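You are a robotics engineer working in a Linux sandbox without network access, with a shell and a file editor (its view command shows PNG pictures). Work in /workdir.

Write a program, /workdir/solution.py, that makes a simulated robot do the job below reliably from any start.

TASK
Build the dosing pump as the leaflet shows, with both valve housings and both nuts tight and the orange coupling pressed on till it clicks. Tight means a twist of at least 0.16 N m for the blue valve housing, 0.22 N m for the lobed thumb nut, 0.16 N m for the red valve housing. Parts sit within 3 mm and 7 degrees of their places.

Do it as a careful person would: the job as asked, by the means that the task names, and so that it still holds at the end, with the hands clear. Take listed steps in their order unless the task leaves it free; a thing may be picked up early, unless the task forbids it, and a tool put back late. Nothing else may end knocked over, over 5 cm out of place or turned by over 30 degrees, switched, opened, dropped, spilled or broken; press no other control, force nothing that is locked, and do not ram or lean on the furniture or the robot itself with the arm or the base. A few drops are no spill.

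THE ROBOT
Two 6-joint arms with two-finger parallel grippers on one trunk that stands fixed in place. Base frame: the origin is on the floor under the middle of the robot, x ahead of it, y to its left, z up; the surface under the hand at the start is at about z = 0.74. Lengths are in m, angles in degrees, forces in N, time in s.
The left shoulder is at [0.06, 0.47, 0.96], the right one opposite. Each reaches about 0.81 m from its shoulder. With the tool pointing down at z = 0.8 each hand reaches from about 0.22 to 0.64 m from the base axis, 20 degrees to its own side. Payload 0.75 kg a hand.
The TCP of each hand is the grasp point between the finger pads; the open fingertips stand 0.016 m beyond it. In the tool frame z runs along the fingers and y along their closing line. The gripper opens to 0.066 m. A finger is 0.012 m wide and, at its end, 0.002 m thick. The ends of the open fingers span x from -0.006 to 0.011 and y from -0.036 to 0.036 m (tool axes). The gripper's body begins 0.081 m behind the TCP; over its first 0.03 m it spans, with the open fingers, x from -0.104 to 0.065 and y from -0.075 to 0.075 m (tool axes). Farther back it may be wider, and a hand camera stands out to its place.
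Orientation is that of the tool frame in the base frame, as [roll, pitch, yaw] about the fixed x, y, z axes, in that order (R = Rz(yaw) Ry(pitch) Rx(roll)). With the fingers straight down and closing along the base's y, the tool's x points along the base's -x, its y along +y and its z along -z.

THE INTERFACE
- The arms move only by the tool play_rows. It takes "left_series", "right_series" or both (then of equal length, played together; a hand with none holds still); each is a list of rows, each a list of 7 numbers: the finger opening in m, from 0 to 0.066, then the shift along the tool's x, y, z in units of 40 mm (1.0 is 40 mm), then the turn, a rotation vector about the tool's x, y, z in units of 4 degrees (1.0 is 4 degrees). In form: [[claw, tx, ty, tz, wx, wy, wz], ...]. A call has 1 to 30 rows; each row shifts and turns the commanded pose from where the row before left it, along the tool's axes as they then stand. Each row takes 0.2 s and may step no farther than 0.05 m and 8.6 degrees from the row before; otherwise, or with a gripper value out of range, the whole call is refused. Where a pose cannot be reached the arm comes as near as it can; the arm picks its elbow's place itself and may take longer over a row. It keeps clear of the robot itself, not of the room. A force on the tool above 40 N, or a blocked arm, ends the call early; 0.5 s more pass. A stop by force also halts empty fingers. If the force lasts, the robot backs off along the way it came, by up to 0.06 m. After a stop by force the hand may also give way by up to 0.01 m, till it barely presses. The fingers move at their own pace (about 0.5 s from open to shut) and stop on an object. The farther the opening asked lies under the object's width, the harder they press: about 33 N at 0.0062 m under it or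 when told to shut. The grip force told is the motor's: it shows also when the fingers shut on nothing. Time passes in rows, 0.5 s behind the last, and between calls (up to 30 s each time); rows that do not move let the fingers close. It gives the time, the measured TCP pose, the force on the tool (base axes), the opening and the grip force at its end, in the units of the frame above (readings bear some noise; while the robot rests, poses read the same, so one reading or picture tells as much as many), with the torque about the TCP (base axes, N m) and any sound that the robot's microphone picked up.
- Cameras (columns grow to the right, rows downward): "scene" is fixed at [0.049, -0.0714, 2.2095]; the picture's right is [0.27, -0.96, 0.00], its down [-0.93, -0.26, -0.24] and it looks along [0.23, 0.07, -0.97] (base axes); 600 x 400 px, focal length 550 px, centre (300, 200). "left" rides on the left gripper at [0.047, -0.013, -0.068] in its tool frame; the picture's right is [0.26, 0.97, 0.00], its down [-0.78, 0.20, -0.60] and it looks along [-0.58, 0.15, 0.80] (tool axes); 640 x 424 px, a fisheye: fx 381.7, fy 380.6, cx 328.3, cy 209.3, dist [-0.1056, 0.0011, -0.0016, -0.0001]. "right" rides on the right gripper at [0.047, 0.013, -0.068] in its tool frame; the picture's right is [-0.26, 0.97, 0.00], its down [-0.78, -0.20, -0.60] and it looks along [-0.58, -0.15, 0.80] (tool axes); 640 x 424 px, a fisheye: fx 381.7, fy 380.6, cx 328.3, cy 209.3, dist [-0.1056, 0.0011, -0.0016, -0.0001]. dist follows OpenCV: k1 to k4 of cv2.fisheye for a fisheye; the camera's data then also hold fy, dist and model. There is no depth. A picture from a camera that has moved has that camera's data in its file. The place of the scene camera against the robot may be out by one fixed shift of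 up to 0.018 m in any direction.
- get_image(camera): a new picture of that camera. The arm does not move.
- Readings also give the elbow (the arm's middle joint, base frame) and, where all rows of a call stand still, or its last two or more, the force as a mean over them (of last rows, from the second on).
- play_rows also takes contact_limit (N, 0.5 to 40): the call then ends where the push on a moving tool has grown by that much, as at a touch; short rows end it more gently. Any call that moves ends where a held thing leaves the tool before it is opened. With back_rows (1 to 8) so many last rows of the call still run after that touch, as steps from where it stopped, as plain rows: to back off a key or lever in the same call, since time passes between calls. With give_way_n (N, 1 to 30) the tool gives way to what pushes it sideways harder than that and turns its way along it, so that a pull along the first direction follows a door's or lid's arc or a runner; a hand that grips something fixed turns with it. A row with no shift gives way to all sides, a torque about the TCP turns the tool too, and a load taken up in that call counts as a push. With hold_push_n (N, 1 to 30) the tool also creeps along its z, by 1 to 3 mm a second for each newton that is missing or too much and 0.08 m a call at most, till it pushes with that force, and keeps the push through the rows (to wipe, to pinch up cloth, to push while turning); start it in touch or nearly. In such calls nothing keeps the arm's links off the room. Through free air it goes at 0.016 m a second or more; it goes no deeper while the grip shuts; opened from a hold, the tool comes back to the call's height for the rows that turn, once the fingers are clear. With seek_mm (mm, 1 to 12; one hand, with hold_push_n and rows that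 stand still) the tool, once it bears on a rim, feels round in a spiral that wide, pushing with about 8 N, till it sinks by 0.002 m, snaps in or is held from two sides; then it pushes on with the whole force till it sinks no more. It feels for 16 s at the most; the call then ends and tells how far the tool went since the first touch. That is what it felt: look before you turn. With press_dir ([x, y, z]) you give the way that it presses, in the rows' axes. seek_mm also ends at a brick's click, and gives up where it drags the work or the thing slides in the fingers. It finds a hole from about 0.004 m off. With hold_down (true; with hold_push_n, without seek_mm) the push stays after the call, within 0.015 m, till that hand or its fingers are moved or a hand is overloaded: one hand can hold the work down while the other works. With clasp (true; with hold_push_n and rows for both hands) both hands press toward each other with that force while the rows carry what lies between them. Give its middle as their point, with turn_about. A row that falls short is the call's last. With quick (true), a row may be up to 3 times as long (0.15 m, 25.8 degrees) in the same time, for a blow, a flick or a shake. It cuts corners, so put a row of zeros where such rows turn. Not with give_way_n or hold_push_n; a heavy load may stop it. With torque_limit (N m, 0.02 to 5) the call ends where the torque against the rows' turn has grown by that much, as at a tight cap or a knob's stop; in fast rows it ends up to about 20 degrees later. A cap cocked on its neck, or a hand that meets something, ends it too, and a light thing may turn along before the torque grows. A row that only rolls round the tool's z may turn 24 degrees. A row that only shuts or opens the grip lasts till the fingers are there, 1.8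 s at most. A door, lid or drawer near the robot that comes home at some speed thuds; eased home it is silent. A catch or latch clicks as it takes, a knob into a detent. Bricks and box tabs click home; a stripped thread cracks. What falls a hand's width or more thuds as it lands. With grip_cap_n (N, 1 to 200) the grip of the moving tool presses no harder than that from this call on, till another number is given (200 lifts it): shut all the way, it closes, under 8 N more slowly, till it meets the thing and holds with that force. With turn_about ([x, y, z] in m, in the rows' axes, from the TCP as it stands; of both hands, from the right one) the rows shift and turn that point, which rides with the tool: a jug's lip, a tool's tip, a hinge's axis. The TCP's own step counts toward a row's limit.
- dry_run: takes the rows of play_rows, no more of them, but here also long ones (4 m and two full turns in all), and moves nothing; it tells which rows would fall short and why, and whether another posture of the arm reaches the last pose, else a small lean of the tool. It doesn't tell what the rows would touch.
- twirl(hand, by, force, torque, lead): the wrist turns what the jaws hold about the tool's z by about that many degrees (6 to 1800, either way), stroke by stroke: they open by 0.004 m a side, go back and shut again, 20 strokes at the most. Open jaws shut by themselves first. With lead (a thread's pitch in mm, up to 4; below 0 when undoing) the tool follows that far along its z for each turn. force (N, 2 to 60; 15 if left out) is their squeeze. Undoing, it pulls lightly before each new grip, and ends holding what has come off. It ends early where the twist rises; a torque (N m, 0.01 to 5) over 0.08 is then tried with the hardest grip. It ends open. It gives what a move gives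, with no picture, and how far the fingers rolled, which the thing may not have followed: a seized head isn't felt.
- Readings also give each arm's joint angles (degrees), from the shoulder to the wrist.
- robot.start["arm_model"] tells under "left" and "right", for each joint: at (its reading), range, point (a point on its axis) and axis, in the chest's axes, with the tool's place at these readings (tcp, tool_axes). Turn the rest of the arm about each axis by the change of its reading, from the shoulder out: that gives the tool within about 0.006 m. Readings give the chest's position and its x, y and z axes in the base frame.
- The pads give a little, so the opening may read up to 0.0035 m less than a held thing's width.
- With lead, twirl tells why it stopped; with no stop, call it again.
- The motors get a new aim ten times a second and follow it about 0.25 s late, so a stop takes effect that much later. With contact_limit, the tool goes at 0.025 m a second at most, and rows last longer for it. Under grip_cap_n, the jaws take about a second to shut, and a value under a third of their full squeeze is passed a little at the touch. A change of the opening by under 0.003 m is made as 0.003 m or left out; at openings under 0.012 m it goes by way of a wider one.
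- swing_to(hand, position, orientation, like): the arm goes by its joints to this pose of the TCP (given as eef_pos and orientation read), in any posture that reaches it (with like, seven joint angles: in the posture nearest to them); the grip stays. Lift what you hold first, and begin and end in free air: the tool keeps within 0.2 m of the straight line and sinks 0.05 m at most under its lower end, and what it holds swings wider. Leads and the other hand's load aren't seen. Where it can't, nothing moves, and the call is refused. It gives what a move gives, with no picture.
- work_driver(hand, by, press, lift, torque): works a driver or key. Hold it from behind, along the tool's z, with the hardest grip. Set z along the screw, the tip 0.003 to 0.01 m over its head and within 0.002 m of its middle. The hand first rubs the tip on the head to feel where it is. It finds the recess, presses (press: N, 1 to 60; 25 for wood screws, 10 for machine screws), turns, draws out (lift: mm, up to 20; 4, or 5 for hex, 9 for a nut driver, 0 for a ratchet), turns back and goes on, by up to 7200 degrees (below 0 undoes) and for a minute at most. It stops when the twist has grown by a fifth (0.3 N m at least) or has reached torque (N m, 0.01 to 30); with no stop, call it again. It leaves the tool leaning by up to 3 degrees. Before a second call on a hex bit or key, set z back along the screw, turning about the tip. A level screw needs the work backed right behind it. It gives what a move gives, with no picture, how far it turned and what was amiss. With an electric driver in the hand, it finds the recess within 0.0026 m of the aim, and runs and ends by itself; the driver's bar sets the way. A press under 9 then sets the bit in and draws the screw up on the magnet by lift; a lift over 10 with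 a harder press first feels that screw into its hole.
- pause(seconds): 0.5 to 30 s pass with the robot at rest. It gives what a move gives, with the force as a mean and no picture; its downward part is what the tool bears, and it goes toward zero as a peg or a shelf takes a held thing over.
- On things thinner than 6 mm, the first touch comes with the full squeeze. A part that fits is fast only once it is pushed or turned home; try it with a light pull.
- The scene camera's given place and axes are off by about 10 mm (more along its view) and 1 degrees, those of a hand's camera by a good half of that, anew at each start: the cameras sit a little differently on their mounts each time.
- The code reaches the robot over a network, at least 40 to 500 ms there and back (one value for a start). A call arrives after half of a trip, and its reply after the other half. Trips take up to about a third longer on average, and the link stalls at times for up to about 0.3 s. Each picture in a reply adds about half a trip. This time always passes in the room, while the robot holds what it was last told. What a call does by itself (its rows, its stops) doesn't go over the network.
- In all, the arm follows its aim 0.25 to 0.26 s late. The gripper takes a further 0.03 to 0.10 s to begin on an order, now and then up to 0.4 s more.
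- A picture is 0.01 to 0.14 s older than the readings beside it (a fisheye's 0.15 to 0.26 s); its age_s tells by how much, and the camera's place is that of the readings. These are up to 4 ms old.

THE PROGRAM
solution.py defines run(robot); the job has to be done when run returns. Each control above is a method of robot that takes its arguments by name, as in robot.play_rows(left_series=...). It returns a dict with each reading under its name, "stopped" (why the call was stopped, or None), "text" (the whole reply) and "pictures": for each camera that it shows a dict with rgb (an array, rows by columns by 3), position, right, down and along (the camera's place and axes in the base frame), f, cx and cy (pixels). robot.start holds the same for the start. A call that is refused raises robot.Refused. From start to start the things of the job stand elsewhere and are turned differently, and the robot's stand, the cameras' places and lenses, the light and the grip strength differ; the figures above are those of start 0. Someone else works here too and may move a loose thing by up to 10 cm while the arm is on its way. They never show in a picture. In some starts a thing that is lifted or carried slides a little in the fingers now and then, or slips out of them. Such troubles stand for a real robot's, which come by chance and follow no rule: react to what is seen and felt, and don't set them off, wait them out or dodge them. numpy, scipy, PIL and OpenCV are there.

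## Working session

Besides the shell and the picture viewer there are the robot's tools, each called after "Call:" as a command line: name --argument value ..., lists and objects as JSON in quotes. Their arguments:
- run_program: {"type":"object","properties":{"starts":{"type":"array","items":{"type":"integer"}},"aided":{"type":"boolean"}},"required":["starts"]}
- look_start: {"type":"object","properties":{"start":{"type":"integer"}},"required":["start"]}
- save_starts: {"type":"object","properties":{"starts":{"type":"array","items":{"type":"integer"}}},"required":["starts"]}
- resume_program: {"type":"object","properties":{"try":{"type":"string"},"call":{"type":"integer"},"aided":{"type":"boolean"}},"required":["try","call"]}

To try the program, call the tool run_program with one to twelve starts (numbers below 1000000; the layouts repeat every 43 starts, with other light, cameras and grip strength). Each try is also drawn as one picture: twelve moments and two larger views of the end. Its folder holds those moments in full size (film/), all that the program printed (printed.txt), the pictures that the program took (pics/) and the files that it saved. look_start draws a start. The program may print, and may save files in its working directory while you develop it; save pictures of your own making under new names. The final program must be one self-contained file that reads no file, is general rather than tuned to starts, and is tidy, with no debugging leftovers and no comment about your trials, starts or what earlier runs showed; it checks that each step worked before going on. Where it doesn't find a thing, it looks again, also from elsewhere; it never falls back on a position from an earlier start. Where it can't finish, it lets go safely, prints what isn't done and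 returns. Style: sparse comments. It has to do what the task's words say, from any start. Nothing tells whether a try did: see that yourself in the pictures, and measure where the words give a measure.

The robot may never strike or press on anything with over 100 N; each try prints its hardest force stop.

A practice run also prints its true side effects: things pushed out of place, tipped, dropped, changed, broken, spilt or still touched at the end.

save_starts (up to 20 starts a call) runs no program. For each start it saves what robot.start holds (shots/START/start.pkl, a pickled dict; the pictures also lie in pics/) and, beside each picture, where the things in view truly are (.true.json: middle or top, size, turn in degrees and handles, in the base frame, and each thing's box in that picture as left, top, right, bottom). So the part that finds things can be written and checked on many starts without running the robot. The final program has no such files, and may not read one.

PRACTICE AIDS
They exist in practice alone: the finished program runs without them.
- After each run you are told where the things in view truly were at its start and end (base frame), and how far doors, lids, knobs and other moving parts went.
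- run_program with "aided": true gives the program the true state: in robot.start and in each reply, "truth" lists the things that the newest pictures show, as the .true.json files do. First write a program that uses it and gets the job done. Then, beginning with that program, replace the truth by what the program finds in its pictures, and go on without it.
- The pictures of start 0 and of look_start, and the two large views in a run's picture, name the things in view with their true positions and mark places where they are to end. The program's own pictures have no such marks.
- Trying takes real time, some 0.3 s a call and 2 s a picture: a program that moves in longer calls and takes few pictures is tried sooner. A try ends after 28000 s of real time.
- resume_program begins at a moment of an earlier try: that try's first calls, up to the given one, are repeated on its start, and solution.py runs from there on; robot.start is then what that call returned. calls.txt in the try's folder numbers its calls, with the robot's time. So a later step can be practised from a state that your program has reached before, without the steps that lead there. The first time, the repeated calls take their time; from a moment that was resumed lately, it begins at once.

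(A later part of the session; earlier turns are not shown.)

```bash
cd /workdir && cat src/c_vision.py
```

```text
# ---------------------------------------------------------------- pictures

def against_mat(rgb):
    """Log redness, blueness and brightness, each relative to the green mat near by."""
    log = np.log(cv2.GaussianBlur(rgb.astype(np.float32), (0, 0), 0.8) + 8)
    full = np.dstack([log[..., 0] - log[..., 1], log[..., 2] - log[..., 1], log[..., 1]])
    small = full[::4, ::4]
    u, v, w = small.transpose(2, 0, 1)
    green = (u < -0.1) & (u > -0.6) & (v < 0.12) & (v > -0.4) & (w > 3.9) & (u + v < -0.2)
    if green.sum() < 50:
        return full - np.float32([-0.3, -0.07, 5.1])
    usual = np.median(small[green], 0)
    mat = cv2.erode(np.float32(green & (length(small[..., :2] - usual[:2]) < 0.07)), np.ones((3, 3)))[..., None]
    both = np.dstack([small * mat, mat])
    near, far = cv2.GaussianBlur(both, (0, 0), 5), cv2.GaussianBlur(both, (0, 0), 18)
    wide = (far[..., :3] + 1e-3 * usual) / (far[..., 3:] + 1e-3)
    local = (near[..., :3] + 0.02 * wide) / (near[..., 3:] + 0.02)
    return full - cv2.resize(np.float32(local), rgb.shape[1::-1])


def colours(rgb):
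    u, v, w = against_mat(rgb).transpose(2, 0, 1)
    warm, dark = (u > 0.15) & (v < -0.2), (w < -0.85) & (abs(u - 0.2) < 0.3) & (abs(v - 0.15) < 0.3)
    return {'mat': (np.hypot(u, v) < 0.075) & (w > -0.85),
            'red': (u > 0.7) & (v > -0.3),
            'orange': warm & (u > 0.65) & (v < -0.3),
            'yellow': warm & (u <= 0.65),
            'blue': (v > 0.36) & (u < 0.08),
            'teal': (u < -0.2) & (abs(v) < 0.2),
            'dark': dark,
            'pale': (u > 0.065) & (u < 0.5) & (v > -0.15) & (v < 0.33) & ~dark}


class View:
    """A hand camera's picture with the readings that go with it."""

    def __init__(self, arm, picture):
        self.arm, self.joints, self.opening = arm, arm.joints, arm.opening
        self.read = camera_frame(picture) @ inv(arm.mount)
        self.f = np.array([picture['f'], picture['fy']])
        self.centre = np.array([picture['cx'], picture['cy']])
        self.dist = np.r_[np.asarray(picture['dist'])[::-1], 1]
        self.rgb = picture['rgb']
        self.size = np.array(self.rgb.shape[1::-1])
        soft = cv2.GaussianBlur(self.rgb.astype(np.float32), (0, 0), 0.6)
        self.image = soft @ np.float32([[1 / 3, 1.8, 0], [1 / 3, -1.8, -1.8], [1 / 3, 0, 1.8]])
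        self.colour = colours(self.rgb)
        self.settle()

    def locate(self):
        self.tool = self.arm.true_pose(self.read, self.joints)
        self.pose = self.tool @ self.arm.camera()
        self.eye = self.pose[:3, 3]

    def settle(self):
        """Takes over the arm's present calibration."""
        self.locate()
        hidden = np.zeros(self.rgb.shape[:2], np.uint8)
        for side in (1, -1):
            for piece in FINGER:
                self.paint(hidden, apply(self.tool, on_finger(piece, side, self.opening)), bent=True)
        grow = 7 if self.arm.calibrated else 41
        self.hidden = cv2.dilate(hidden, np.ones((grow, grow), np.uint8)) > 0
        self.hidden |= ~self.within(np.mgrid[:self.size[0], :self.size[1]].T, 2)

    def cover(self, bodies):
        for body in bodies:
            for prism in body.shape.prisms:
                P = apply(body.pose, prism.corners)
                if self.within(self.project(P)).any():
                    self.paint(self.hidden.view(np.uint8), P, bent=len(P) == 8)

    def project(self, P):
        Q = (P - self.eye) @ self.pose[:3, :3]
        r = length(Q[..., :2]) + 1e-9
        angle = np.minimum(np.arctan2(r, Q[..., 2]), 1.45)
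        return Q[..., :2] * (angle * np.polyval(self.dist, angle ** 2) / r)[..., None] * self.f + self.centre

    def ground(self, uv, z):
        m = (np.asarray(uv, float) - self.centre) / self.f
        angle = bent = length(m) + 1e-9
        for _ in range(8):
            angle = bent / np.polyval(self.dist, angle ** 2)
        ray = np.concatenate([m * (np.sin(angle) / bent)[..., None], np.cos(angle)[..., None]], -1)
        ray = ray @ self.pose[:3, :3].T
        return self.eye + ray * ((z - self.eye[2]) / np.minimum(ray[..., 2], -0.05))[..., None]

    def paint(self, mask, P, origin=(0, 0), bent=False):
        if bent:
            P = (P[:, None, None] + (P[:, None] - P[:, None, None]) * np.linspace(0, 0.5, 3)[:, None]).reshape(-1, 3)
        cv2.fillConvexPoly(mask, cv2.convexHull(np.int32((self.project(P) - origin) * 8)), 1, shift=3)

    def pick(self, mask, uv):
        i = np.clip(np.round(uv).astype(int), 0, self.size - 1)
        return mask[i[..., 1], i[..., 0]]

    def within(self, uv, border=5):
        return ((uv > border) & (uv < self.size - border)).all(-1) & (length((uv - self.centre) / self.f) < 0.88)

    def scale(self, p):
        """Millimetres per pixel at a point."""
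        return length(p - self.eye) / self.f[0]

    def shows(self, P, others=()):
        uv = self.project(P)
        seen = self.within(uv) & ~self.pick(self.hidden, uv)
        for body in others:
            to = body.middle - self.eye
            near = length(cross(unit(P - self.eye), to)) < np.hypot(body.shape.radius, body.shape.height / 2) + 2
            near &= seen
            if near.any():
                back = inv(body.pose)
                eye, Q = apply(back, self.eye), apply(back, P[near])
                seen[near] = ~body.shape.hides(eye, Q + 2.5 * unit(eye - Q), 0.7)
        return seen

    @cached_property
    def to_edges(self):
        """For each of eight directions, how far each pixel is from an edge that runs across it."""
        soft = cv2.GaussianBlur(self.image, (0, 0), 0.7)
        dx, dy = (cv2.Sobel(soft, -1, *order, scale=0.25) for order in ((1, 0), (0, 1)))
        ways = np.float32([(np.cos(a), np.sin(a)) for a in np.arange(8) * np.pi / 8])
        slopes = np.array([length(c * dx + s * dy) for c, s in ways])
        least, out = np.maximum(0.85 * slopes.max(0), 8), []
        for slope, way in zip(slopes, ways):
            beside = np.maximum(*(ndimage.shift(slope, sign * way[::-1], order=1) for sign in (1, -1)))
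            out.append(cv2.distanceTransform(np.uint8(slope < np.maximum(least, beside)), cv2.DIST_L2, 3))
        return np.array(out)

    def nearness(self, uv, normal, width):
        """How near each pixel is to an edge with that normal; neutral where the view is blocked."""
        way = np.round(np.arctan2(normal[:, 1], normal[:, 0]) * 8 / np.pi).astype(int) % 8
        u, v = np.clip(np.round(uv).astype(int), 0, self.size - 1).transpose(2, 0, 1)
        return np.where(self.hidden[v, u], 0.3, np.exp(-0.5 * (self.to_edges[way, v, u] / width) ** 2))

    def seek_edges(self, P, along, reach):
        """For each point, the normal of its line in the picture, the nearest edge on it and its strength."""
        uv = self.project(P)
        tangent = unit(self.project(P + 0.1 * along) - uv)
        normal = tangent[:, ::-1] * [1, -1]
        t = np.arange(-reach - 1.5, reach + 1.51, 0.5)
        profile = 0
        for aside in (-0.8, 0, 0.8):
            p = np.float32((uv + aside * tangent)[:, None] + t[:, None] * normal[:, None])
            profile = profile + cv2.remap(self.image, p[..., 0], p[..., 1], cv2.INTER_LINEAR) / 3
        slope, t = length(profile[:, 4:] - profile[:, :-4]), t[3:-3]
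        peak = (slope[:, 1:-1] >= slope[:, :-2]) & (slope[:, 1:-1] > slope[:, 2:])
        worth = np.sqrt(slope[:, 1:-1]) * peak * np.exp(-0.7 * (t / reach) ** 2)
        i, j = np.arange(len(P)), worth.argmax(1)
        a, b, c = slope[i, j], slope[i, j + 1], slope[i, j + 2]
        off = t[j] + np.clip(0.25 * (a - c) / np.minimum(a - 2 * b + c, -1e-6), -0.5, 0.5)
        return normal, uv + off[:, None] * normal, b * peak[i, j]


def camera_frame(picture):
    u, _, v = np.linalg.svd(np.array([picture['right'], picture['down'], picture['along']]).T)
    return frame(np.array(picture['position']) * 1000, u @ v)


class Sight:
    """The edges of one thing as found in one picture."""

    def __init__(self, view, pose, P, along, reach):
        self.view, self.expected = view, len(P)
        self.P, self.along, self.normal, self.found = P, along, P[:, :2], P[:, :2]
        if len(P):
            normal, found, strength = view.seek_edges(apply(pose, P), along @ pose[:3, :3].T, reach)
            good = strength > 7
            self.P, self.along, self.normal, self.found = P[good], along[good], normal[good], found[good]
        self.weight = np.ones(len(self.P))

    @classmethod
    def of(cls, view, body, reach, others=()):
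        P, along = body.shape.outline(apply(inv(body.pose), view.eye), 3 * view.scale(body.middle))
        seen = view.shows(apply(body.pose, P), [b for b in others if b is not body])
        return cls(view, body.pose, P[seen], along[seen], reach)

    def miss(self, pose):
        return ((self.view.project(apply(pose, self.P)) - self.found) * self.normal).sum(1)

    def reweigh(self, pose, width):
        self.weight = 1 / (1 + (self.miss(pose) / width) ** 2) ** 2

    def support(self, pose):
        return (abs(self.miss(pose)) < 1.0).sum() / max(self.expected, 1)

    def equations(self, pose):
        """Normal equations for a nudge of the thing."""
        P = apply(pose, self.P)
        uv = self.view.project(P + 0.05 * np.vstack([np.zeros(3), np.eye(3)])[:, None])
        slope = ((uv[1:] - uv[0]) * self.normal).sum(-1).T / 0.05
        J = np.hstack([slope, cross(P - pose[:3, 3], slope)])
        weighted = J.T * self.weight
        return weighted @ J, -weighted @ ((uv[0] - self.found) * self.normal).sum(1)


class Traced:
    """A thing's outline just as one picture shows it, free of the model's small faults."""

    def __init__(self, view, body, others):
        sight, self.height = Sight.of(view, body, 3, others), body.shape.height
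        miss = sight.miss(body.pose)
        across = at_height(sight.normal, 0) @ view.pose[:3, :3].T @ body.pose[:3, :3]
        sight.P = sight.P + across
        P = sight.P - across * (1 + miss / (sight.miss(body.pose) - miss))[:, None]
        self.P, self.along = P[abs(miss) < 2.5], sight.along[abs(miss) < 2.5]

    def outline(self, eye, step):
        return self.P, self.along


def scan(view, body, others, span, turns):
    """The poses, slid by up to span and turned, in which the thing's outline best meets the picture's edges."""
    scale = view.scale(body.middle)
    P, along = body.shape.outline(apply(inv(body.pose), view.eye), 5 * scale)
    P, along = apply(body.pose, P), along @ body.pose[:3, :3].T
    seen = np.flatnonzero(view.shows(P, [b for b in others if b is not body]))
    if len(seen) < 10:
        return []
    P, along = P[seen[::len(seen) // 250 + 1]], along[seen[::len(seen) // 250 + 1]]
    step = max(2.5 * scale, span / 14)
    line = np.arange(-int(span / step), int(span / step) + 1) * step
    slides = np.array([(x, y, 0) for x in line for y in line])
    spins = [swung(np.eye(4), body.middle, a) for a in turns]
    score = []
    for spin in spins:
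        uv = view.project(apply(spin, P) + slides[:, None])
        tangent = view.project(apply(spin, P + 0.1 * along)) - uv[len(slides) // 2]
        score.append(view.nearness(uv, tangent[:, ::-1] * [1, -1], max(2.0, 0.6 * step / scale)).mean(1))
    score = np.reshape(score, (len(turns), len(line), len(line)))
    peaks = np.flatnonzero(score == ndimage.maximum_filter(score, (3, 5, 5)))
    return [shifted(spins[i // len(slides)] @ body.pose, slides[i % len(slides)])
            for i in peaks[np.argsort(-score.flat[peaks])][:5]]


def fit(views, body, doubt, others=(), reaches=(6, 3, 2), hinge=None):
    """Moves the body onto its edges; doubt says how far it may be off along and about the hinge's axes."""
    start, A = body.pose, np.eye(6)
    if hinge is not None:
        A[:3, 3:] = cross(np.eye(3), hinge[:3, 3] - start[:3, 3]).T
        A = np.kron(np.eye(2), hinge[:3, :3].T) @ A
    prior = A.T @ np.diag(1 / doubt ** 2) @ A
    for reach in reaches:
        sights = [Sight.of(view, body, reach, others) for view in views]
        for width in (reach, reach / 2, reach / 2.5):
            H, b = prior.copy(), prior @ gap(body.pose, start)
            for sight in sights:
                sight.reweigh(body.pose, width)
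                dH, db = sight.equations(body.pose)
                trust = 1 / (1 + len(sight.P) / 60)
                H, b = H + trust * dH, b + trust * db
            body.pose = nudged(body.pose, np.linalg.solve(H, b))
    return sights


def match(view, body, others, doubt, span, turns=(0,)):
    """Seeks the thing within span of its pose; tells how well its edges agree, how many do, and its pose."""
    others = [b for b in others if b is not body]

    def settled(pose, reaches):
        probe = Body(body.kind, pose, body.shape)
        sight = fit([view], probe, doubt, others, reaches)[0]
        return sight.support(probe.pose) - 0.003 * length(gap(body.pose, probe.pose)[:2]), len(sight.P), probe.pose

    best = max((settled(pose, (6, 4, 2.5)) for pose in [body.pose] + scan(view, body, others, span, turns)), key=front)
    steps = 1.4 * np.array([(1, 0, 0), (-1, 0, 0), (0, 1, 0), (0, -1, 0)])
    return max([best] + [settled(shifted(best[2], step), (3, 2.5)) for step in steps], key=front)
```

```bash
cd /workdir && cat src/d_arm.py
```

```text
# ---------------------------------------------------------------- arms

UPPER_ARM, FOREARM, HAND = np.array([59.55, 0, 300.0]), 300.0, 200.0
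JOINT_LOW = np.array([-170, -95, 20, -150, 12, -168]) * DEG
JOINT_HIGH = np.array([170, 67.5, 165, 150, 122, 168]) * DEG
FRICTION = np.array([0.12, 1.0, 0.4, 0.1, 0.2, 0.15]) * DEG
STIR = np.array([0.05, 0.1, 0.13, 0.2, 0.15, 0.2]) * DEG
# How far the camera's mount, the joints' zeros and the arm's foot may be off.
ARM_DOUBT = np.r_[spread(7, 0.5), np.array([0.6, 0.6, 0.6, 1.5, 1.5, 3]) * DEG, spread(5, 0.5)]
OPEN = 66.0
# The joints' stiffness in N mm per radian, and that of the whole arm against an upward push in N per mm.
JOINT_SPRING, STIFFNESS = np.array([140, 200, 300, 100, 160, 100]) * 1e3, 0.7


class Arm:
    def __init__(self, robot, name):
        self.robot, self.name = robot, name
        self.side = 1 if name == 'left' else -1
        start = robot.start
        self.shoulder = (np.array(start['arm_model'][name]['point'][1]) + start['chest position']) * 1000
        self.error, self.calibrated, self.mount = np.zeros(18), False, None
        self.lag, self.trace = np.zeros(6), []
        self.asked, self.held, self.grasp, self.traced = OPEN, None, None, None
        self.note(start)

    def note(self, reply):
        self.reply = reply
        axes = Rotation.from_euler('xyz', reply[self.name + '_orientation'], degrees=True).as_matrix()
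        self.read = frame(np.array(reply[self.name + '_eef_pos']) * 1000, axes)
        signs = np.array([-self.side, 1, 1, -self.side, 1, -self.side])
        self.joints = np.array(reply[self.name + '_joint angles'])[[0, 1, 3, 4, 5, 6]] * signs * DEG
        fine = self.motor_joints(self.read)
        if fine is not None and abs(fine - self.joints).max() < 0.3 * DEG:
            self.joints = fine
        self.opening = reply[self.name + '_grip_width'] * 1000
        self.force, self.moment = np.array(reply[self.name + '_wrist_force']), np.array(reply[self.name + '_moment'])
        return reply

    @property
    def pose(self):
        return self.true_pose(self.read, self.joints)

    @property
    def azimuth(self):
        return wrap(heading(self.pose[:, 1]) - np.pi / 2)

    @property
    def tilt(self):
        return np.pi - lean(self.pose)

    # Kinematics: motor_ is what the readings say, true_ has the calibration applied.

    def chain(self, q):
        turret = rot_z(q[0])
        forearm = turret @ rot_y(q[1] + q[2])
        rolled = forearm @ rot_z(q[3])
        tool = rolled @ rot_y(q[4]) @ rot_z(q[5])
        elbow = self.shoulder + turret @ rot_y(q[1]) @ UPPER_ARM
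        wrist = elbow + FOREARM * forearm[:, 2]
        points = np.array([self.shoulder, self.shoulder, elbow, wrist, wrist, wrist])
        axes = np.array([UP, turret[:, 1], turret[:, 1], forearm[:, 2], rolled[:, 1], tool[:, 2]])
        return frame(wrist + HAND * tool[:, 2], tool), points, axes

    def motor_pose(self, q):
        return self.chain(q)[0]

    def motor_joints(self, T):
        w = T[:3, 3] - HAND * T[:3, 2] - self.shoulder
        upper, kink = length(UPPER_ARM), np.arctan2(UPPER_ARM[0], UPPER_ARM[2])
        c = (w @ w - upper ** 2 - FOREARM ** 2) / (2 * upper * FOREARM)
        if abs(c) > 1:
            return None
        bend = np.arccos(c)
        lift = np.arctan2(length(w[:2]), w[2]) - np.arctan2(FOREARM * np.sin(bend), upper + FOREARM * c)
        M = (rot_z(heading(w)) @ rot_y(lift + bend)).T @ T[:3, :3]
        return np.array([heading(w), lift - kink, bend + kink, heading(M[:, 2]), lean(M), np.arctan2(M[2, 1], -M[2, 0])])

    def jacobian(self, q, point):
        _, points, axes = self.chain(q)
        return np.hstack([cross(axes, point - points), axes]).T

    def foot(self):
        return nudged(frame(self.shoulder), self.error[12:]) @ frame(-self.shoulder)

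    def camera(self):
        return nudged(self.mount, self.error[:6])

    def true_at(self, q):
        return self.foot() @ self.motor_pose(q + self.error[6:12])

    def true_pose(self, read, q):
        return self.true_at(q) @ inv(self.motor_pose(q)) @ read

    def camera_slopes(self, view):
        """How the camera of this view moves with each of the errors."""
        error, slopes = self.error, []
        for step in np.eye(18) * 1e-4:
            self.error = error + step
            slopes.append(gap(view.pose, self.true_pose(view.read, view.joints) @ self.camera()) / 1e-4)
        self.error = error
        return np.array(slopes).T

    def solve(self, T):
        """The joint readings at which the tool truly is at T, or None."""
        q = self.motor_joints(inv(self.foot()) @ T)
        if q is None:
            return None
        q = q - self.error[6:12]
        return q if (q > JOINT_LOW).all() and (q < JOINT_HIGH).all() else None

    # Motion. A joint moves only once its command leads it by its friction; lag is that lead.

    def band(self, q):
        reach = length((self.motor_pose(q)[:3, 3] - self.shoulder)[:2])
        return FRICTION * np.r_[1, np.clip(0.25 + reach / 620, 0.6, 1.25), 1, 1, 1, 1]

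    def series(self, poses):
        steps = [inv(A) @ B for A, B in zip(poses, poses[1:])]
        return {self.name + '_series': [
            [self.asked / 1000, *(s[:3, 3] / 40).tolist(), *(rotvec(s[:3, :3]) / DEG / 4).tolist()] for s in steps]}

    def rows(self, poses, **options):
        for i in range(0, len(poses) - 1, 30):
            self.note(self.robot.play_rows(**self.series(poses[i:i + 31]), **options))
            if self.reply['stopped'] or 'out of reach' in self.reply['text']:
                return False
        return True

    def allows(self, path):
        """Whether the robot would follow these joint readings without meeting itself."""
        path = np.array([self.joints, *path])
        along = np.r_[0, np.cumsum(abs(np.diff(path, axis=0)).max(1) + 1e-6)]
        poses = [self.motor_pose(np.array([np.interp(s, along, q) for q in path.T])) for s in np.linspace(0, along[-1], 31)]
        try:
            return 'fall short' not in self.robot.dry_run(**self.series(poses))['text']
        except self.robot.Refused:
            return False

    def command(self, aims, speed=40.0, rest=0, **options):
        """Takes the command through these joint angles, speed mm a row at the most."""
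        last = self.joints + self.lag
        poses = [self.motor_pose(last)]
        for aim in aims:
            count = 1
            while True:
                part = [self.motor_pose(q) for q in np.linspace(last, aim, count + 1)]
                steps = np.array([gap(A, B) for A, B in zip(part, part[1:])])
                excess = max(length(steps[:, :3]).max() / speed, length(steps[:, 3:]).max() / (8.4 * DEG))
                if excess <= 1:
                    break
                count = int(count * excess) + 1
            poses += part[1:]
            last = aim
        done = self.rows(poses + poses[-1:] * rest, **options)
        self.lag = (last - self.joints) * done
        return done

    def settle_lag(self, before):
        """A joint that has moved since then is led by just its friction."""
        moved, band = self.joints - before, self.band(self.joints)
        stirred = abs(moved) > STIR * np.where(moved * self.lag < 0, 4, 1)
        self.lag = np.where(stirred, np.sign(moved) * band, np.clip(self.lag, -1.3 * band, 1.3 * band))

    def drive(self, path, free=True, **options):
        """Runs through these joint readings."""
        aims, lag, last = [], self.lag, self.joints
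        for q in path:
            lag = np.where(abs(q - last) > 0.1 * DEG, np.sign(q - last) * self.band(q), lag)
            aims.append(q + lag)
            last = q
        done = self.command(aims, **options)
        if done and free:
            self.lag = lag
        return done

    def step(self, miss, point, sink):
        """One small move: down by sink with the whole arm, and by miss mostly with the wrist."""
        care = np.r_[1, 1, 0.5, np.ones(3) * 0.5 / DEG]
        effort = np.array([0.7, 4, 3, 0.2, 0.2, 0.1]) / DEG / (1 + abs(sink))
        A = self.jacobian(self.joints, point) * care[:, None]
        fall = np.linalg.solve(A.T @ A + np.eye(6) * (0.03 / DEG) ** 2, A[2] * care[2] * -sink)
        move = fall + np.linalg.solve(A.T @ A + np.diag(effort ** 2), A.T @ (miss * care))
        if move[1] * fall[1] < 0:
            move[1] = 0
        way = np.sign(np.r_[move[0], fall[1], move[2:]])
        slack = np.maximum(0.7 * self.band(self.joints) - way * self.lag, 0)
        slack *= np.r_[0.5, 1, 0.7, 0.5, 0.5, 0.5] * np.minimum(abs(move) / (0.1 * DEG) + np.eye(6)[1], 1)
        before = self.joints
        done = self.command([self.joints + self.lag + move + way * slack], speed=12)
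        self.settle_lag(before)
        return done

    def approach(self, goal, point=(0, 0, 0), within=1.2):
        """Comes down onto the goal in shrinking steps, minding most the point given in the tool's axes."""
        lowest, pushed, waited = np.inf, 0.0, 0
        below = (apply(goal, point) - apply(self.pose, point))[2]
        if below > 4:
            self.rise(below + 6)
        for _ in range(30):
            here = self.pose
            miss = np.r_[apply(goal, point) - apply(here, point), gap(here, goal)[3:]]
            aside, above = length(miss[:2]), -miss[2]
            self.trace.append(np.r_[miss[:3], miss[3:] / DEG].round(1))
            astray = aside > within * (1 + waited / 4) or length(miss[3:]) > 2 * DEG
            if above < 0.7 and not astray:
                return True
            if above < lowest - 0.5:
                lowest, pushed = above, 0.0
            if pushed > 7 or aside > 40 or waited > 5:
                break
            sink = min(0.55 * above + 0.5, 30)
            if astray:
                sink = max(min(sink, 0.7 * above - 0.5 * aside), 0.05)
                waited += sink < 1
            pushed += sink
            if not self.step(0.7 * miss * [1, 1, 0, 1, 1, 1], apply(here, point), sink):
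                break
        return False

    def rise(self, height):
        top = shifted(self.pose, height * UP)
        for _ in range(10):
            miss = gap(self.pose, top)
            if miss[2] < 4 or not self.step(0.6 * miss * [1, 1, 0, 1, 1, 1], self.pose[:3, 3], -min(miss[2], 35)):
                return

    def swing(self, centre, angle, **options):
        """Turns the tool about the upright through centre."""
        path = [self.solve(swung(self.pose, centre, a)) for a in np.linspace(0, angle, int(abs(angle) / (8 * DEG)) + 2)[1:]]
        if any(q is None for q in path):
            raise Trouble('a turn is out of reach')
        return self.drive(path, free=self.asked > 0, **options)

    def down(self):
        return (self.pose[:3, :3].T @ -UP).tolist()

    def press(self, force, rows=3, **options):
        """Lets the robot push straight down by feel."""
        before = self.joints
        self.rows([np.eye(4)] * (rows + 1), hold_push_n=force, press_dir=self.down(), **options)
        self.settle_lag(before)
        if 'now the measured one' in self.reply['text']:
            self.lag = np.zeros(6)

    def bear(self, force, point):
        """Pushes hard and straight down with a point of the tool: each joint is led as far as its load asks."""
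        missing = (self.force - force * UP) * [0.6, 0.6, 1]
        lead = self.jacobian(self.joints, apply(self.read, point))[:3].T @ missing / JOINT_SPRING
        return self.command([self.joints + self.lag + lead], speed=12, rest=3)

    def relax(self):
        """Takes the push off, so that the hand does not drop when it lets go."""
        ease = 0.5 * self.band(self.joints) * np.eye(6)[1]
        excess = np.clip((self.force[2] - 3) / STIFFNESS, 0, 30)
        aim, lag = self.motor_joints(shifted(self.motor_pose(self.joints + self.lag), excess * UP)), self.lag
        if aim is not None:
            self.command([aim - ease])
            self.lag = lag - ease

    def grip(self, opening, rows=1, **options):
        self.asked = float(np.clip(opening, 0, OPEN))
        before = self.joints
        self.rows([np.eye(4)] * (rows + 1), **options)
        self.lag = self.lag + before - self.joints

    def hold(self, body, tool):
        """Notes how the thing sits in the tool; the fingers centre what they grip from outside."""
        self.held, self.grasp = body, inv(tool) @ body.pose
        if body.kind != 'seal':
            aside = apply(self.grasp, GRIPS[body.kind][1] * UP)[1]
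            self.grasp[1, 3] += np.clip(aside, -0.5, 0.5) - aside

    def look(self):
        picture = self.robot.get_image(camera=self.name)['pictures'][self.name]
        if self.mount is None:
            self.mount = inv(self.read) @ camera_frame(picture)
        return View(self, picture)

    def home(self):
        return np.array([self.side * 15, -18, 112, 0, 86, 0]) * DEG

    def survey_poses(self, variant=0):
        """Views over this arm's half of the bench, with the wrist turned many ways."""
        dx, dy, turn = ((0, 0, 0), (-45, 40, 35), (25, -45, -30))[variant % 3]
        for x, y, z, azimuth, tilt, roll in (
                (250, 520, 975, 20, -12, 0), (430, 520, 975, -35, 0, 15), (500, 330, 975, 10, 12, -15),
                (450, 170, 975, -25, 15, 12), (390, 60, 965, -60, 5, -10), (270, 90, 975, 5, -12, 0),
                (300, 190, 975, -100, -5, 15), (330, 330, 975, -70, -15, -15), (400, 230, 965, 55, -5, 10)):
            axes = pointing(self.side * (azimuth + turn) * DEG, tilt * DEG) @ rot([self.side * roll * DEG, 0, 0])
            T = frame((x + dx, self.side * (y + dy), z), axes)
            if self.solve(T) is not None:
                yield T
```

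```bash
cd /workdir && cat src/e_find.py src/f_room.py
```

```text
# ---------------------------------------------------------------- finding things

# kind: how many there are, their colour
STOCK = {'cage': (2, 'teal'), 'coupling': (1, 'orange'), 'sleeve': (1, 'yellow'), 'spacer': (2, 'yellow'),
         'nut': (2, 'dark'), 'seal': (1, 'blue'), 'blue': (1, 'blue'), 'red': (1, 'red'), 'base': (1, 'pale'),
         'yoke': (1, 'pale'), 'gland': (1, 'pale'), 'piston': (1, 'pale'), 'barrel': (1, 'pale'),
         'seat': (2, 'pale'), 'ball': (2, 'pale')}
NAMES = {kind: kind + ' housing' * (kind in ('blue', 'red')) for kind in STOCK}
LANDMARKS = ('cage', 'coupling', 'sleeve', 'spacer', 'nut', 'seal', 'gland', 'seat')
FLAT = np.array([15, 15, 0.01, 1e-4, 1e-4, 0.3])


def standing(p, yaw=0.0):
    return frame((p[0], p[1], TABLE), rot_z(yaw))


def lying(kind, p, yaw):
    shape, axes = SHAPES[kind], rot_z(yaw) @ rot_y(np.pi / 2)
    return frame(np.array([p[0], p[1], TABLE + shape.radius]) - axes[:, 2] * shape.prisms[0].z1 / 2, axes)


class Patch:
    """How well a thing's silhouette agrees with the colours of one picture."""

    def __init__(self, view, body):
        self.share = self.score = self.weight = self.clear = self.own = 0.0
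        uv = view.project(apply(body.pose, body.shape.corners))
        if not view.within(view.project(body.middle), -30):
            return
        band = int(np.clip(4 / view.scale(body.middle), 3, 12))
        origin = np.int32(uv.min(0)) - band - 2
        size = np.int32(uv.max(0)) + band + 3 - origin
        shape = np.zeros(size[::-1], np.uint8)
        prisms = body.shape.prisms[:1] if body.kind in ('red', 'base') else body.shape.prisms
        for prism in prisms:
            view.paint(shape, apply(body.pose, prism.corners), origin, bent=len(prism.poly) == 4)
        if body.kind == 'seal':
            holes = [np.zeros_like(shape) for _ in range(2)]
            for hole, z in zip(holes, (1, body.shape.height - 1)):
                view.paint(hole, apply(body.pose, body.shape.marks[0] * [1, 1, 0] + z * UP), origin)
            shape &= 1 - (holes[0] & holes[1])
        around = cv2.dilate(shape, cv2.getStructuringElement(cv2.MORPH_ELLIPSE, (2 * band + 1,) * 2)) > shape
        open_, own, mat = (crop(m, origin, size) for m in
                           (~view.hidden, view.colour[STOCK[body.kind][1]], view.colour['mat']))
        inside, around = (shape > 0) & open_, around & open_
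        if inside.sum() < 15 or around.sum() < 15:
            return
        self.share, self.clear, self.own = inside.sum() / shape.sum(), mat[around].mean(), own[inside].mean()
        self.score = (self.own + 1 - mat[inside].mean()) / 2 - own[around].mean() - 0.3 * (1 - self.clear)
        self.weight = self.share ** 2 / view.scale(body.middle) if self.share > 0.4 else 0.0


def crop(mask, origin, size):
    out = np.zeros(size[::-1], bool)
    low, high = np.maximum(origin, 0), np.minimum(origin + size, mask.shape[::-1])
    if (high > low).all():
        out[low[1] - origin[1]:high[1] - origin[1], low[0] - origin[0]:high[0] - origin[0]] = \
            mask[low[1]:high[1], low[0]:high[0]]
    return out


def agreement(views, body):
    """The silhouette's score over the pictures, minding most those in which nothing is in the way."""
    patches = [Patch(view, body) for view in views]
    weight = np.array([p.weight * (0.15 + p.clear) for p in patches])
    return weight @ [p.score for p in patches] / (weight.sum() + 0.05)


def climb(views, body, steps):
    """Slides and turns the thing on the bench to where its silhouette agrees best."""
    views = sorted(views, key=lambda view: -Patch(view, body).weight)[:5]
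    moves = [np.eye(6)[0], np.eye(6)[1]]
    if body.kind in ('base', 'yoke', 'red'):
        moves.append(np.eye(6)[5] / body.shape.radius)
    best = agreement(views, body)
    for step in steps:
        for _ in range(8):
            before = best
            for move in moves:
                for sign in (1, -1):
                    middle = frame(body.middle)
                    trial = Body(body.kind, nudged(middle, sign * step * move) @ inv(middle) @ body.pose)
                    score = agreement(views, trial)
                    if score > best:
                        best, body.pose = score, trial.pose
                        break
            if best == before:
                break
    return best


def guesses(view, kind):
    """Places where a patch of the picture might be a thing of this kind, with their scores."""
    shape = SHAPES[kind]
    mask = cv2.morphologyEx(np.uint8(view.colour[STOCK[kind][1]] & ~view.hidden), cv2.MORPH_CLOSE, np.ones((3, 3)))
    out = []
    for contour in cv2.findContours(mask, cv2.RETR_LIST, cv2.CHAIN_APPROX_NONE)[0]:
        moments = cv2.moments(contour)
        if moments['m00'] < 25 or cv2.contourArea(contour, True) > 0:
            continue
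        z = TABLE + {'base': 20, 'red': 21, 'piston': 40}.get(kind, shape.height / 2)
        p = view.ground(np.array([moments['m10'], moments['m01']]) / moments['m00'], z)
        area = moments['m00'] * view.scale(p) ** 2 / shape.area
        if not (120 < p[0] < 850 and abs(p[1]) < 750 and 0.3 < area < 3):
            continue
        rim = view.ground(contour[:, 0], z)[:, :2]
        if kind in ('base', 'yoke'):
            centre, sides, angle = cv2.minAreaRect(np.float32(rim))
            yaw = wrap(2 * (angle * DEG + (sides[0] > sides[1]) * np.pi / 2)) / 2
            poses = [standing(centre, yaw)]
        elif kind == 'red':
            poses = [standing(p)] + [lying(kind, p, yaw * DEG) for yaw in range(0, 180, 15)]
        elif kind == 'piston':
            foot = view.ground(contour[:, 0], TABLE)
            near = foot[length(foot - view.eye).argmin()]
            poses = [standing(near + shape.radius * unit((near - view.eye) * [1, 1, 0]))]
        else:
            poses = [standing(p)]
        body = max((Body(kind, pose) for pose in poses), key=lambda b: Patch(view, b).score)
        patch = Patch(view, body)
        if patch.score > 0.15 and patch.clear > 0.3:
            out.append((patch, body))
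    return out


def apart(a, b):
    """Whether two things on the bench leave each other room."""
    for one, other in ((a, b), (b, a)):
        prism = one.shape.prisms[0]
        p = apply(inv(one.pose), other.middle)
        if lean(one.pose) < 0.5 and (prism.normal @ p[:2] - prism.offset).max() < 8:
            return False
    return length((a.middle - b.middle)[:2]) > 20


def search(views, kinds, known=()):
    """The things of these kinds that the pictures show, best first."""
    found = []
    for kind in kinds:
        tried = []
        for patch, body in sorted((g for view in views for g in guesses(view, kind)), key=lambda g: -g[0].score):
            if len(tried) > 12 or any(length(body.middle - p) < 6 for p in tried):
                continue
            tried.append(body.middle)
            if all(apart(body, other) for other in known) and agreement(views, body) > 0.1:
                climb(views, body, (8, 3, 1) if kind in ('base', 'yoke', 'piston') else (2, 1))
                tried.append(body.middle)
                found.append((agreement(views, body), body))
    chosen = []
    for score, body in sorted(found, key=lambda f: -f[0]):
        body.score = score
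        others = list(known) + chosen
        if (score > 0.3 and sum(b.kind == body.kind for b in others) < STOCK[body.kind][0]
                and all(apart(body, other) for other in others)):
            chosen.append(body)
    return chosen


# ---------------------------------------------------------------- calibration

def landmarks(views):
    """Things seen in several pictures, each with its edges there; needs no calibration."""
    groups = []
    seen = [(patch.score, view, body) for view in views for kind in LANDMARKS for patch, body in guesses(view, kind)
            if patch.score > 0.55 and patch.share > 0.9]
    taken = []
    for _, view, body in sorted(seen, key=lambda s: -s[0]):
        if any(view is v and not apart(body, b) for v, b in taken):
            continue
        taken.append((view, body))
        sight = fit([view], body, FLAT)[0]
        for first, sights in groups:
            if first.kind == body.kind and length(first.middle - body.middle) < 35:
                sights.append(sight)
                break
        else:
            groups.append((body, [sight]))
    return [group for group in groups if len(group[1]) > 1]


def adjust(arms, groups, widths):
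    """Finds the arms' errors and the things' places that agree best with the edges seen."""
    views = list({id(s.view): s.view for _, sights in groups for s in sights}.values())
    for width in widths:
        size = 18 * len(arms) + 6 * len(groups) + 6 * len(views)
        prior = np.r_[np.tile(ARM_DOUBT, len(arms)), np.tile(FLAT * [9, 9, 1, 1, 1, 1], len(groups)),
                      np.tile(spread(0.25, 0.06), len(views))] ** -2
        H, b = np.diag(prior), np.zeros(size)
        b[:18 * len(arms)] = -np.concatenate([arm.error for arm in arms]) * prior[:18 * len(arms)]
        slopes = [view.arm.camera_slopes(view) for view in views]
        for k, (body, sights) in enumerate(groups):
            for sight in sights:
                sight.reweigh(body.pose, width)
                dH, db = sight.equations(body.pose)
                v, a = views.index(sight.view), arms.index(sight.view.arm)
                lever = -np.eye(6)
                lever[:3, 3:] = cross(np.eye(3), sight.view.eye - body.pose[:3, 3]).T
                J = np.hstack([lever @ slopes[v], np.eye(6), lever])
                at = np.r_[18 * a + np.arange(18), 18 * len(arms) + 6 * k + np.arange(6),
                           size - 6 * len(views) + 6 * v + np.arange(6)]
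                trust = 2 / np.sqrt(len(sight.P) / 8 + 1)
                H[np.ix_(at, at)] += trust * J.T @ dH @ J
                b[at] += trust * J.T @ db
        x = np.linalg.solve(H, b)
        for a, arm in enumerate(arms):
            arm.error = arm.error + x[18 * a:18 * a + 18]
        for k, (body, _) in enumerate(groups):
            body.pose = nudged(body.pose, x[18 * len(arms) + 6 * k:][:6])
        for view in views:
            view.locate()


def calibrate(arms, views):
    """Works out the arms' errors from the pictures; tells the things that they show."""
    if not arms[0].calibrated:
        adjust(arms, landmarks(views), (40, 20, 10, 6, 4, 2, 1.5))
    for arm in arms:
        arm.calibrated = True
    for reaches in ((6, 4), (3, 2)):
        for view in views:
            view.settle()
        found = search(views, list(STOCK))
        for reach in reaches:
            groups = [(b, [Sight.of(v, b, reach, found) for v in views if v.within(v.project(b.middle), -60)])
                      for b in found if b.kind not in ('red', 'ball', 'nut')]
            adjust(arms, [(b, [s for s in sights if len(s.P) > 8]) for b, sights in groups], (reach, reach / 2))
    return found


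# ---------------------------------------------------------------- room for the hand

CELL, CORNER, CELLS = 2.0, np.array([60.0, -780.0]), (430, 780)
PLATFORM = np.array([176.0, 0, 832.0])
MARGINS = (1, 3, 5, 8, 12, 18)


def block(xs, ys, zs, step=6.0):
    grid = np.meshgrid(*[np.linspace(a, b, int((b - a) / step) + 2) for a, b in (xs, ys, zs)])
    P = np.stack(grid, -1).reshape(-1, 3)
    return P[((P == P.min(0)) | (P == P.max(0))).any(1)]


HAND_POINTS = np.vstack([block((-37, 30), (-75, 75), (-111, -81)), block((-104, -37), (-20, 20), (-111, -86)),
                         block((30, 65), (-25, 25), (-105, -70)), block((-42, 42), (-45, 45), (-220, -111), 9)])
FINGER_POINTS = np.vstack([(piece[:4] + (piece[4:8] - piece[:4]) * t).T @ [(1 - a) * (1 - b), (1 - a) * b, a * (1 - b), a * b]
                           for piece in (FINGER[0], FINGER[1][[0, 1, 2, 3, 8, 9, 10, 11]], FINGER[1][8:])
                           for t in np.linspace(0, 1, 13)
                           for a in np.linspace(0, 1, 7) for b in np.linspace(0, 1, 3)])


def hand_points(opening):
    return np.vstack([HAND_POINTS, on_finger(FINGER_POINTS, 1, opening), on_finger(FINGER_POINTS, -1, opening)])


def cell(P):
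    i = ((P[..., :2] - CORNER) / CELL + 0.5).astype(int)
    return np.clip(i[..., 0], 0, CELLS[0] - 1), np.clip(i[..., 1], 0, CELLS[1] - 1)


def disc(radius):
    return cv2.getStructuringElement(cv2.MORPH_ELLIPSE, (2 * int(round(radius / CELL)) + 1,) * 2)


def stamp(heights, body):
    for prism in body.shape.prisms:
        P = apply(body.pose, prism.corners)
        mask = np.zeros(CELLS, np.uint8)
        cv2.fillConvexPoly(mask, cv2.convexHull(np.int32((P[:, :2] - CORNER)[:, ::-1] / CELL * 8)), 1, shift=3)
        heights[mask > 0] = np.maximum(heights[mask > 0], P[:, 2].max())


def bare_mat(views):
    P = np.dstack([*(np.mgrid[:CELLS[0], :CELLS[1]] * CELL + CORNER[:, None, None]), np.full(CELLS, TABLE)])
    seen, bare = np.zeros(CELLS), np.zeros(CELLS)
    for view in views:
        uv = view.project(P)
        clear = view.within(uv) & ~view.pick(view.hidden, uv)
        seen += clear
        bare += clear & view.pick(view.colour['mat'], uv)
    return (bare > 0) & (bare >= 0.2 * seen)


def clutter(mat, bodies):
    """Heights for what covers the mat besides the parts: low for small things, a steep wall for large ones."""
    parts = np.zeros(CELLS, np.float32)
    for body in bodies:
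        stamp(parts, body)
    on_bench = np.maximum.accumulate(cv2.morphologyEx(np.uint8(mat), cv2.MORPH_OPEN, disc(8)), 0) > 0
    covered = np.uint8(on_bench & ~mat & (cv2.dilate(parts, disc(8)) == 0))
    wall = cv2.distanceTransform(cv2.morphologyEx(covered, cv2.MORPH_OPEN, disc(30)), cv2.DIST_L2, 5) * CELL
    ground = np.float32(TABLE + np.minimum(4 * wall, 260) + 6 * cv2.morphologyEx(covered, cv2.MORPH_OPEN, disc(4)))
    ground[~on_bench] = TABLE - 1
    ground[:cell(PLATFORM)[0]] = PLATFORM[2]
    return ground


class Room:
    """A height map of all that stands on the bench, widened by each of the margins."""

    def __init__(self, ground, bodies):
        heights = ground.copy()
        for body in bodies:
            stamp(heights, body)
        self.maps = [cv2.dilate(heights, disc(margin)) for margin in MARGINS]

    def clearance(self, T, points):
        """The widest margin that the hand keeps; close to the fingertips less is asked for underneath."""
        P = apply(T, points)
        at, leeway = cell(P), 0.25 * (16 - points[:, 2])
        kept = 0
        for margin, heights in zip(MARGINS, self.maps):
            if (P[:, 2] - heights[at] < np.minimum(margin, leeway)).any():
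                break
            kept = margin
        return kept

    def passable(self, arm, path, points):
        for a, b in zip(path, path[1:]):
            for q in np.linspace(a, b, int(abs(b - a).max() / (1.5 * DEG)) + 2):
                P = apply(arm.true_at(q), points)
                if (P[:, 2] < self.maps[-2][cell(P)] + 14).any():
                    return False
        return True

    def rising(self, arm, T, points):
        """Joint readings straight above T, step by step, as long as they can be reached."""
        out = []
        for h in range(20, 260, 20):
            q = arm.solve(shifted(T, h * UP))
            if q is None:
                break
            out.append(q)
        return out

    def route(self, arm, goal, points):
        """Joint readings that lead up, across and down onto the goal."""
        end = arm.solve(goal)
        if end is None:
            raise Trouble('a place is out of reach')
        up, down = ([q] + self.rising(arm, T, points) for q, T in ((arm.joints, arm.pose), (end, goal)))
        home, choices = arm.home(), []
        for i in range(len(up)):
            for j in range(len(down)):
                if self.passable(arm, [up[i]] * 2, points) and self.passable(arm, [down[j]] * 2, points):
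                    choices.append((i, j))
        for pull in (0, 0.25, 0.5, 1):
            for i, j in sorted(choices, key=lambda c: sum(c) + 0.1 * abs(c[0] - c[1]))[::2]:
                drawn = [q + pull * (home - q) * [0, 1, 1, 0, 0, 0] for q in (up[i], down[j])] if pull else []
                path = up[1:i + 1][::-2][::-1] + drawn + down[j:0:-2] + [end]
                if self.passable(arm, [up[i], *drawn, down[j]], points):
                    if arm.allows(path):
                        return path
                    break
        raise Trouble('no free way for the hand')
```

```bash
cd /workdir && cat dev/wrap.py dev/m.py dev/build.sh dev/ed.py dev/t_plan.py dev/lg.sh; ls dev; ls
```

```text
import pickle,os,json,time
np.set_printoptions(precision=2,suppress=True,linewidth=200)
LOG=open('log.txt','w')
class Proxy:
    def __init__(s,r,n=0): s.r=r; s.n=n; s.start=r.start; s.Refused=r.Refused; s.t=0; s.truth=None
    def __getattr__(s,k):
        f=getattr(s.r,k)
        def g(**kw):
            if time.time()>DEADLINE: raise SystemExit('out of time')
            s.n+=1; out=f(**kw); s.t=out.get('t',s.t); s.truth=out.get('truth',s.truth)
            if k=='get_image' and s.truth: TR.write(json.dumps([s.n,s.t,s.truth])+'\n'); TR.flush()
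            if k!='dry_run':
                odd=[l[:230] for l in out['text'].split('\n') if l and not l.startswith(('left_','right_','t:','chest','truth','left joints','right joints','stops so far')) and k!='get_image']
                if odd: note('    >>',k,{a:b for a,b in kw.items() if 'series' not in a},' | '.join(odd))
            return out
        return g
PX=None
DEADLINE=float(open('/workdir/dev/deadline').read())
TR=open('truth.jsonl','w')
def note(*a): print(f'{PX.n:4d}',*a,file=LOG,flush=True)
def checkpoint(job,name):
    for a in job.arms: a.robot=None; a.reply={k:v for k,v in a.reply.items() if k!='pictures'}
    st=lambda b:(b.kind,b.pose,b.turned,b.tight)
    pickle.dump(dict(n=PX.n,job={k:v for k,v in job.__dict__.items() if k not in('arms','loose','fitted','base','missed')},loose=[st(b) for b in job.loose],fitted=[st(b) for b in job.fitted],base=st(job.base),
        arms=[{**a.__dict__,'traced':None,'held':job.loose.index(a.held) if a.held else None} for a in job.arms]),open(f'ck_{name}.pkl','wb'))
    for a in job.arms: a.robot=PX
    note('CHECKPOINT',name,'t',PX.t,'clock',time.strftime('%H:%M:%S'),'cpu %.0f'%time.process_time())
def mkbody(s):
    b=Body(*s[:2])
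    if len(s)>2: b.turned,b.tight=s[2:]
    return b
def restore(robot,path,n=None):
    global PX
    d=pickle.load(open(path,'rb')); PX=Proxy(robot,n or d['n']); job=Job.__new__(Job); job.__dict__.update(d['job']); job.missed=[]
    job.loose=[mkbody(b) for b in d['loose']]; job.fitted=[mkbody(b) for b in d['fitted']]; job.base=mkbody(d['base']); job.arms=[]
    for s in d['arms']:
        a=Arm.__new__(Arm); a.__dict__.update(s); a.robot=PX; a.held=None if s['held'] is None else job.loose[s['held']]; job.arms.append(a)
    if 'todo' not in d['job']:
        job.todo={k:[y for y in s[0] if not any(b.kind==k and abs((inv(job.base.pose)@b.pose)[1,3]-y)<10 for b in job.fitted)] for k,s in STEPS.items()}
        for b in job.fitted:
            z=RESTS.get(b.kind,STEPS[b.kind][1]); b.pose=shifted(b.pose,(job.base.pose[2,3]+z-b.pose[2,3])*UP)
    return job
def fresh(robot):
    global PX
    PX=Proxy(robot); note('START clock',time.strftime('%H:%M:%S')); return Job(PX)
def where(job,arm,goal):
    g=gap(goal,arm.pose@arm.grasp); return f'off {g[:3].round(1)} tilt {(g[3:]/DEG).round(1)} F {arm.force} t {PX.t}'
def draw(view,bodies):
    im=view.rgb.copy()
    for b in bodies:
        if not view.within(view.project(b.middle),-200): continue
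        P,_=b.shape.outline(apply(inv(b.pose),view.eye),5*view.scale(b.middle)); P=apply(b.pose,P); P=P[view.shows(P,[x for x in bodies if x is not b])]
        for u in view.project(P): cv2.circle(im,tuple(np.int32(np.round(u))),0,(255,0,255),-1)
    return im
def snap(name,view,bodies): cv2.imwrite(f'o_{PX.n:04d}_{name}.jpg',draw(view,bodies)[::-1,::-1,::-1],[cv2.IMWRITE_JPEG_QUALITY,92])
LONG={'valve seat':'seat','valve ball':'ball','ball cage':'cage','brass spacer':'spacer','barrel seal':'seal','pump barrel':'barrel','pump piston':'piston','rod gland':'gland','pump yoke':'yoke','stroke sleeve':'sleeve','blue valve housing':'blue','red valve housing':'red','lobed thumb nut':'nut','rod coupling':'coupling','pump block':'base'}
def truth(job):
    if PX.truth:
        b=job.base.pose[:3,3]
        note('  TRUTH',*[f"{LONG.get(t['name'],t['name'])} {(np.array(t['centre'][:2])*1000-b[:2]).round()} z{t['foot_top_z'][0]*1000-740:.0f} t{t['tilt']};" for t in PX.truth if abs(t['centre'][0]*1000-b[0])<35 and abs(t['centre'][1]*1000-b[1])<135])
SEEN=[0]
def stage(job,name):
    if PX.n>SEEN[0] and PX.t: truth(job); checkpoint(job,name)
    SEEN[0]=PX.n
def run(robot):
    main(fresh(robot))
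#!/bin/bash
# usage: build.sh [extra files...]
cd /workdir; cat src/*.py "$@" > /tmp/built.py && python3 -m py_compile /tmp/built.py && cp /tmp/built.py solution.py && cat src/*.py > dev/sol.py
def sub(path,a,b,n=1):
    path='/workdir/src/'+{'a':'a_geometry','b':'b_shapes','c':'c_vision','d':'d_arm','e':'e_find','f':'f_room','g':'g_plan','h':'h_job'}[path]+'.py'
    s=open(path).read(); assert s.count(a)>=1,(path,a); assert n!=1 or s.count(a)==1,('many',a); open(path,'w').write(s.replace(a,b))
def between(path,a,b,new):
    path='/workdir/src/'+{'a':'a_geometry','b':'b_shapes','c':'c_vision','d':'d_arm','e':'e_find','f':'f_room','g':'g_plan','h':'h_job'}[path]+'.py'
    s=open(path).read(); i=s.index(a); j=s.index(b,i+1) if b else len(s); open(path,'w').write(s[:i]+new+s[j:])
from fake import *
import sol
class Dry(Job):
    def pick(s,body,move):
        T=plain(body)@move.grip; move.arm.held=body; move.arm.grasp=inv(T)@body.pose
        s.log.append(f"{body.kind}{'' if move.site.on_base else '~' if is_lying(move.site.pose) else '*'}{move.arm.name[0].upper()}{move.cost:.0f}/{np.arctan2(move.grip[:3,2]@np.cross(move.grip[:3,1],UP),-move.grip[2,2])/DEG:.0f}"); s.check(move.arm,shifted(T,hover(body.kind,body.pose)*UP))
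    def check(s,arm,T):
        arm.allows=lambda p:True; q=arm.home(); arm.joints=q; arm.read=arm.motor_pose(q)
        pts=hand_points(50)
        try: s.room(arm.held).route(arm,T,pts)
        except Trouble as t: s.log.append(f'<<{t}>>')
    def set_down(s,arm,site): arm.held.pose=site.pose; arm.held=None
def load_sv(path):
    d=pickle.load(open(path,'rb')); job=Dry.__new__(Dry); job.__dict__.update(d['job']); job.missed=[]; job.log=[]
    job.loose=[Body(*b[:2]) for b in d['loose']]; job.fitted=[]; job.base=Body(*d['base'][:2]); job.arms=[]
    for s in d['arms']:
        a=Arm.__new__(Arm); a.__dict__.update(s); job.arms.append(a)
    job.todo={k:list(v[0]) for k,v in STEPS.items()}
    return job
def dry(job,upto=None):
    for kind in STEPS:
        if kind==upto: return
        job.clear_ahead(kind)
        while job.todo[kind]:
            try: move,y=job.fetch(kind); body=move.arm.held; move.arm.held=None
            except Trouble as t:
                y=job.todo[kind][0]; body=[b for b in job.loose if b.kind==kind][0]; job.log.append(f'<<{t} {body.middle.round()}>>')
            job.loose.remove(body); job.fitted.append(body); job.todo[kind].remove(y); body.pose=job.spot(y,RESTS.get(kind,STEPS[kind][1]))
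            try:
                if kind in SCREWED: a,t,_,ang=best_stroke(job.arms,body,job.room(body)); job.log.append(f'({a.name[0]}{t/DEG:.0f}:{ang/DEG:.0f})')
                if kind=='coupling': a,w=best_press(job.arms,body,job.room(body)); job.log.append(f'({a.name[0]}{w[1]/DEG:.0f})')
            except Trouble as t: job.log.append(f'<<{t}>>')
if __name__=='__main__':
    for s in sys.argv[1:]:
        job=load_sv(f'sv{s}.pkl'); t0=time.time(); dry(job); print(s,job.base.middle[:2].round(),'%.0fs'%(time.time()-t0),*job.log)
#!/bin/bash
sed -e 's/.press_dir.: \[[^]]*\]//' -e 's/the commanded pose is now the measured one/REBASED/' -e 's/the \(left\|right\) tool went since the first touch/went/' -e 's/it sank and bears again, or is held from two sides/SANK/' -e 's/stopped in row \([0-9]*\) ([a-z]* hand)/stop\1/' -e 's/play_rows //' /workdir/runs/$1/log.txt | cut -c1-${2:-260}
ba0.py
ba1.py
ba2.py
ba3.py
base.py
build.sh
cases034.pkl
col.py
deadline
e1.py
e2.py
ed.py
exp1.py
exp2.py
exp3.py
exp4.py
exp5.py
exp6.py
exp7.py
fake.py
fit0.py
geo.py
jumps.py
lg.sh
m.py
m2.py
mkset.py
mont.py
offline.py
plot.py
r_base.py
resurvey.py
sol.py
sv1.pkl
sv10.pkl
sv11.pkl
sv12.pkl
sv2.pkl
sv3.pkl
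sv4.pkl
sv5.pkl
sv6.pkl
sv7.pkl
sv8.pkl
sv9.pkl
t_base.py
t_dims.py
t_find.py
t_look.py
t_plan.py
t_prof.py
t_shape.py
t_side.py
tr.py
v1.py
v2.py
v_base.py
wrap.py
x1.py
dev
pics
runs
shots
solution.py
src
src_034
start0
```

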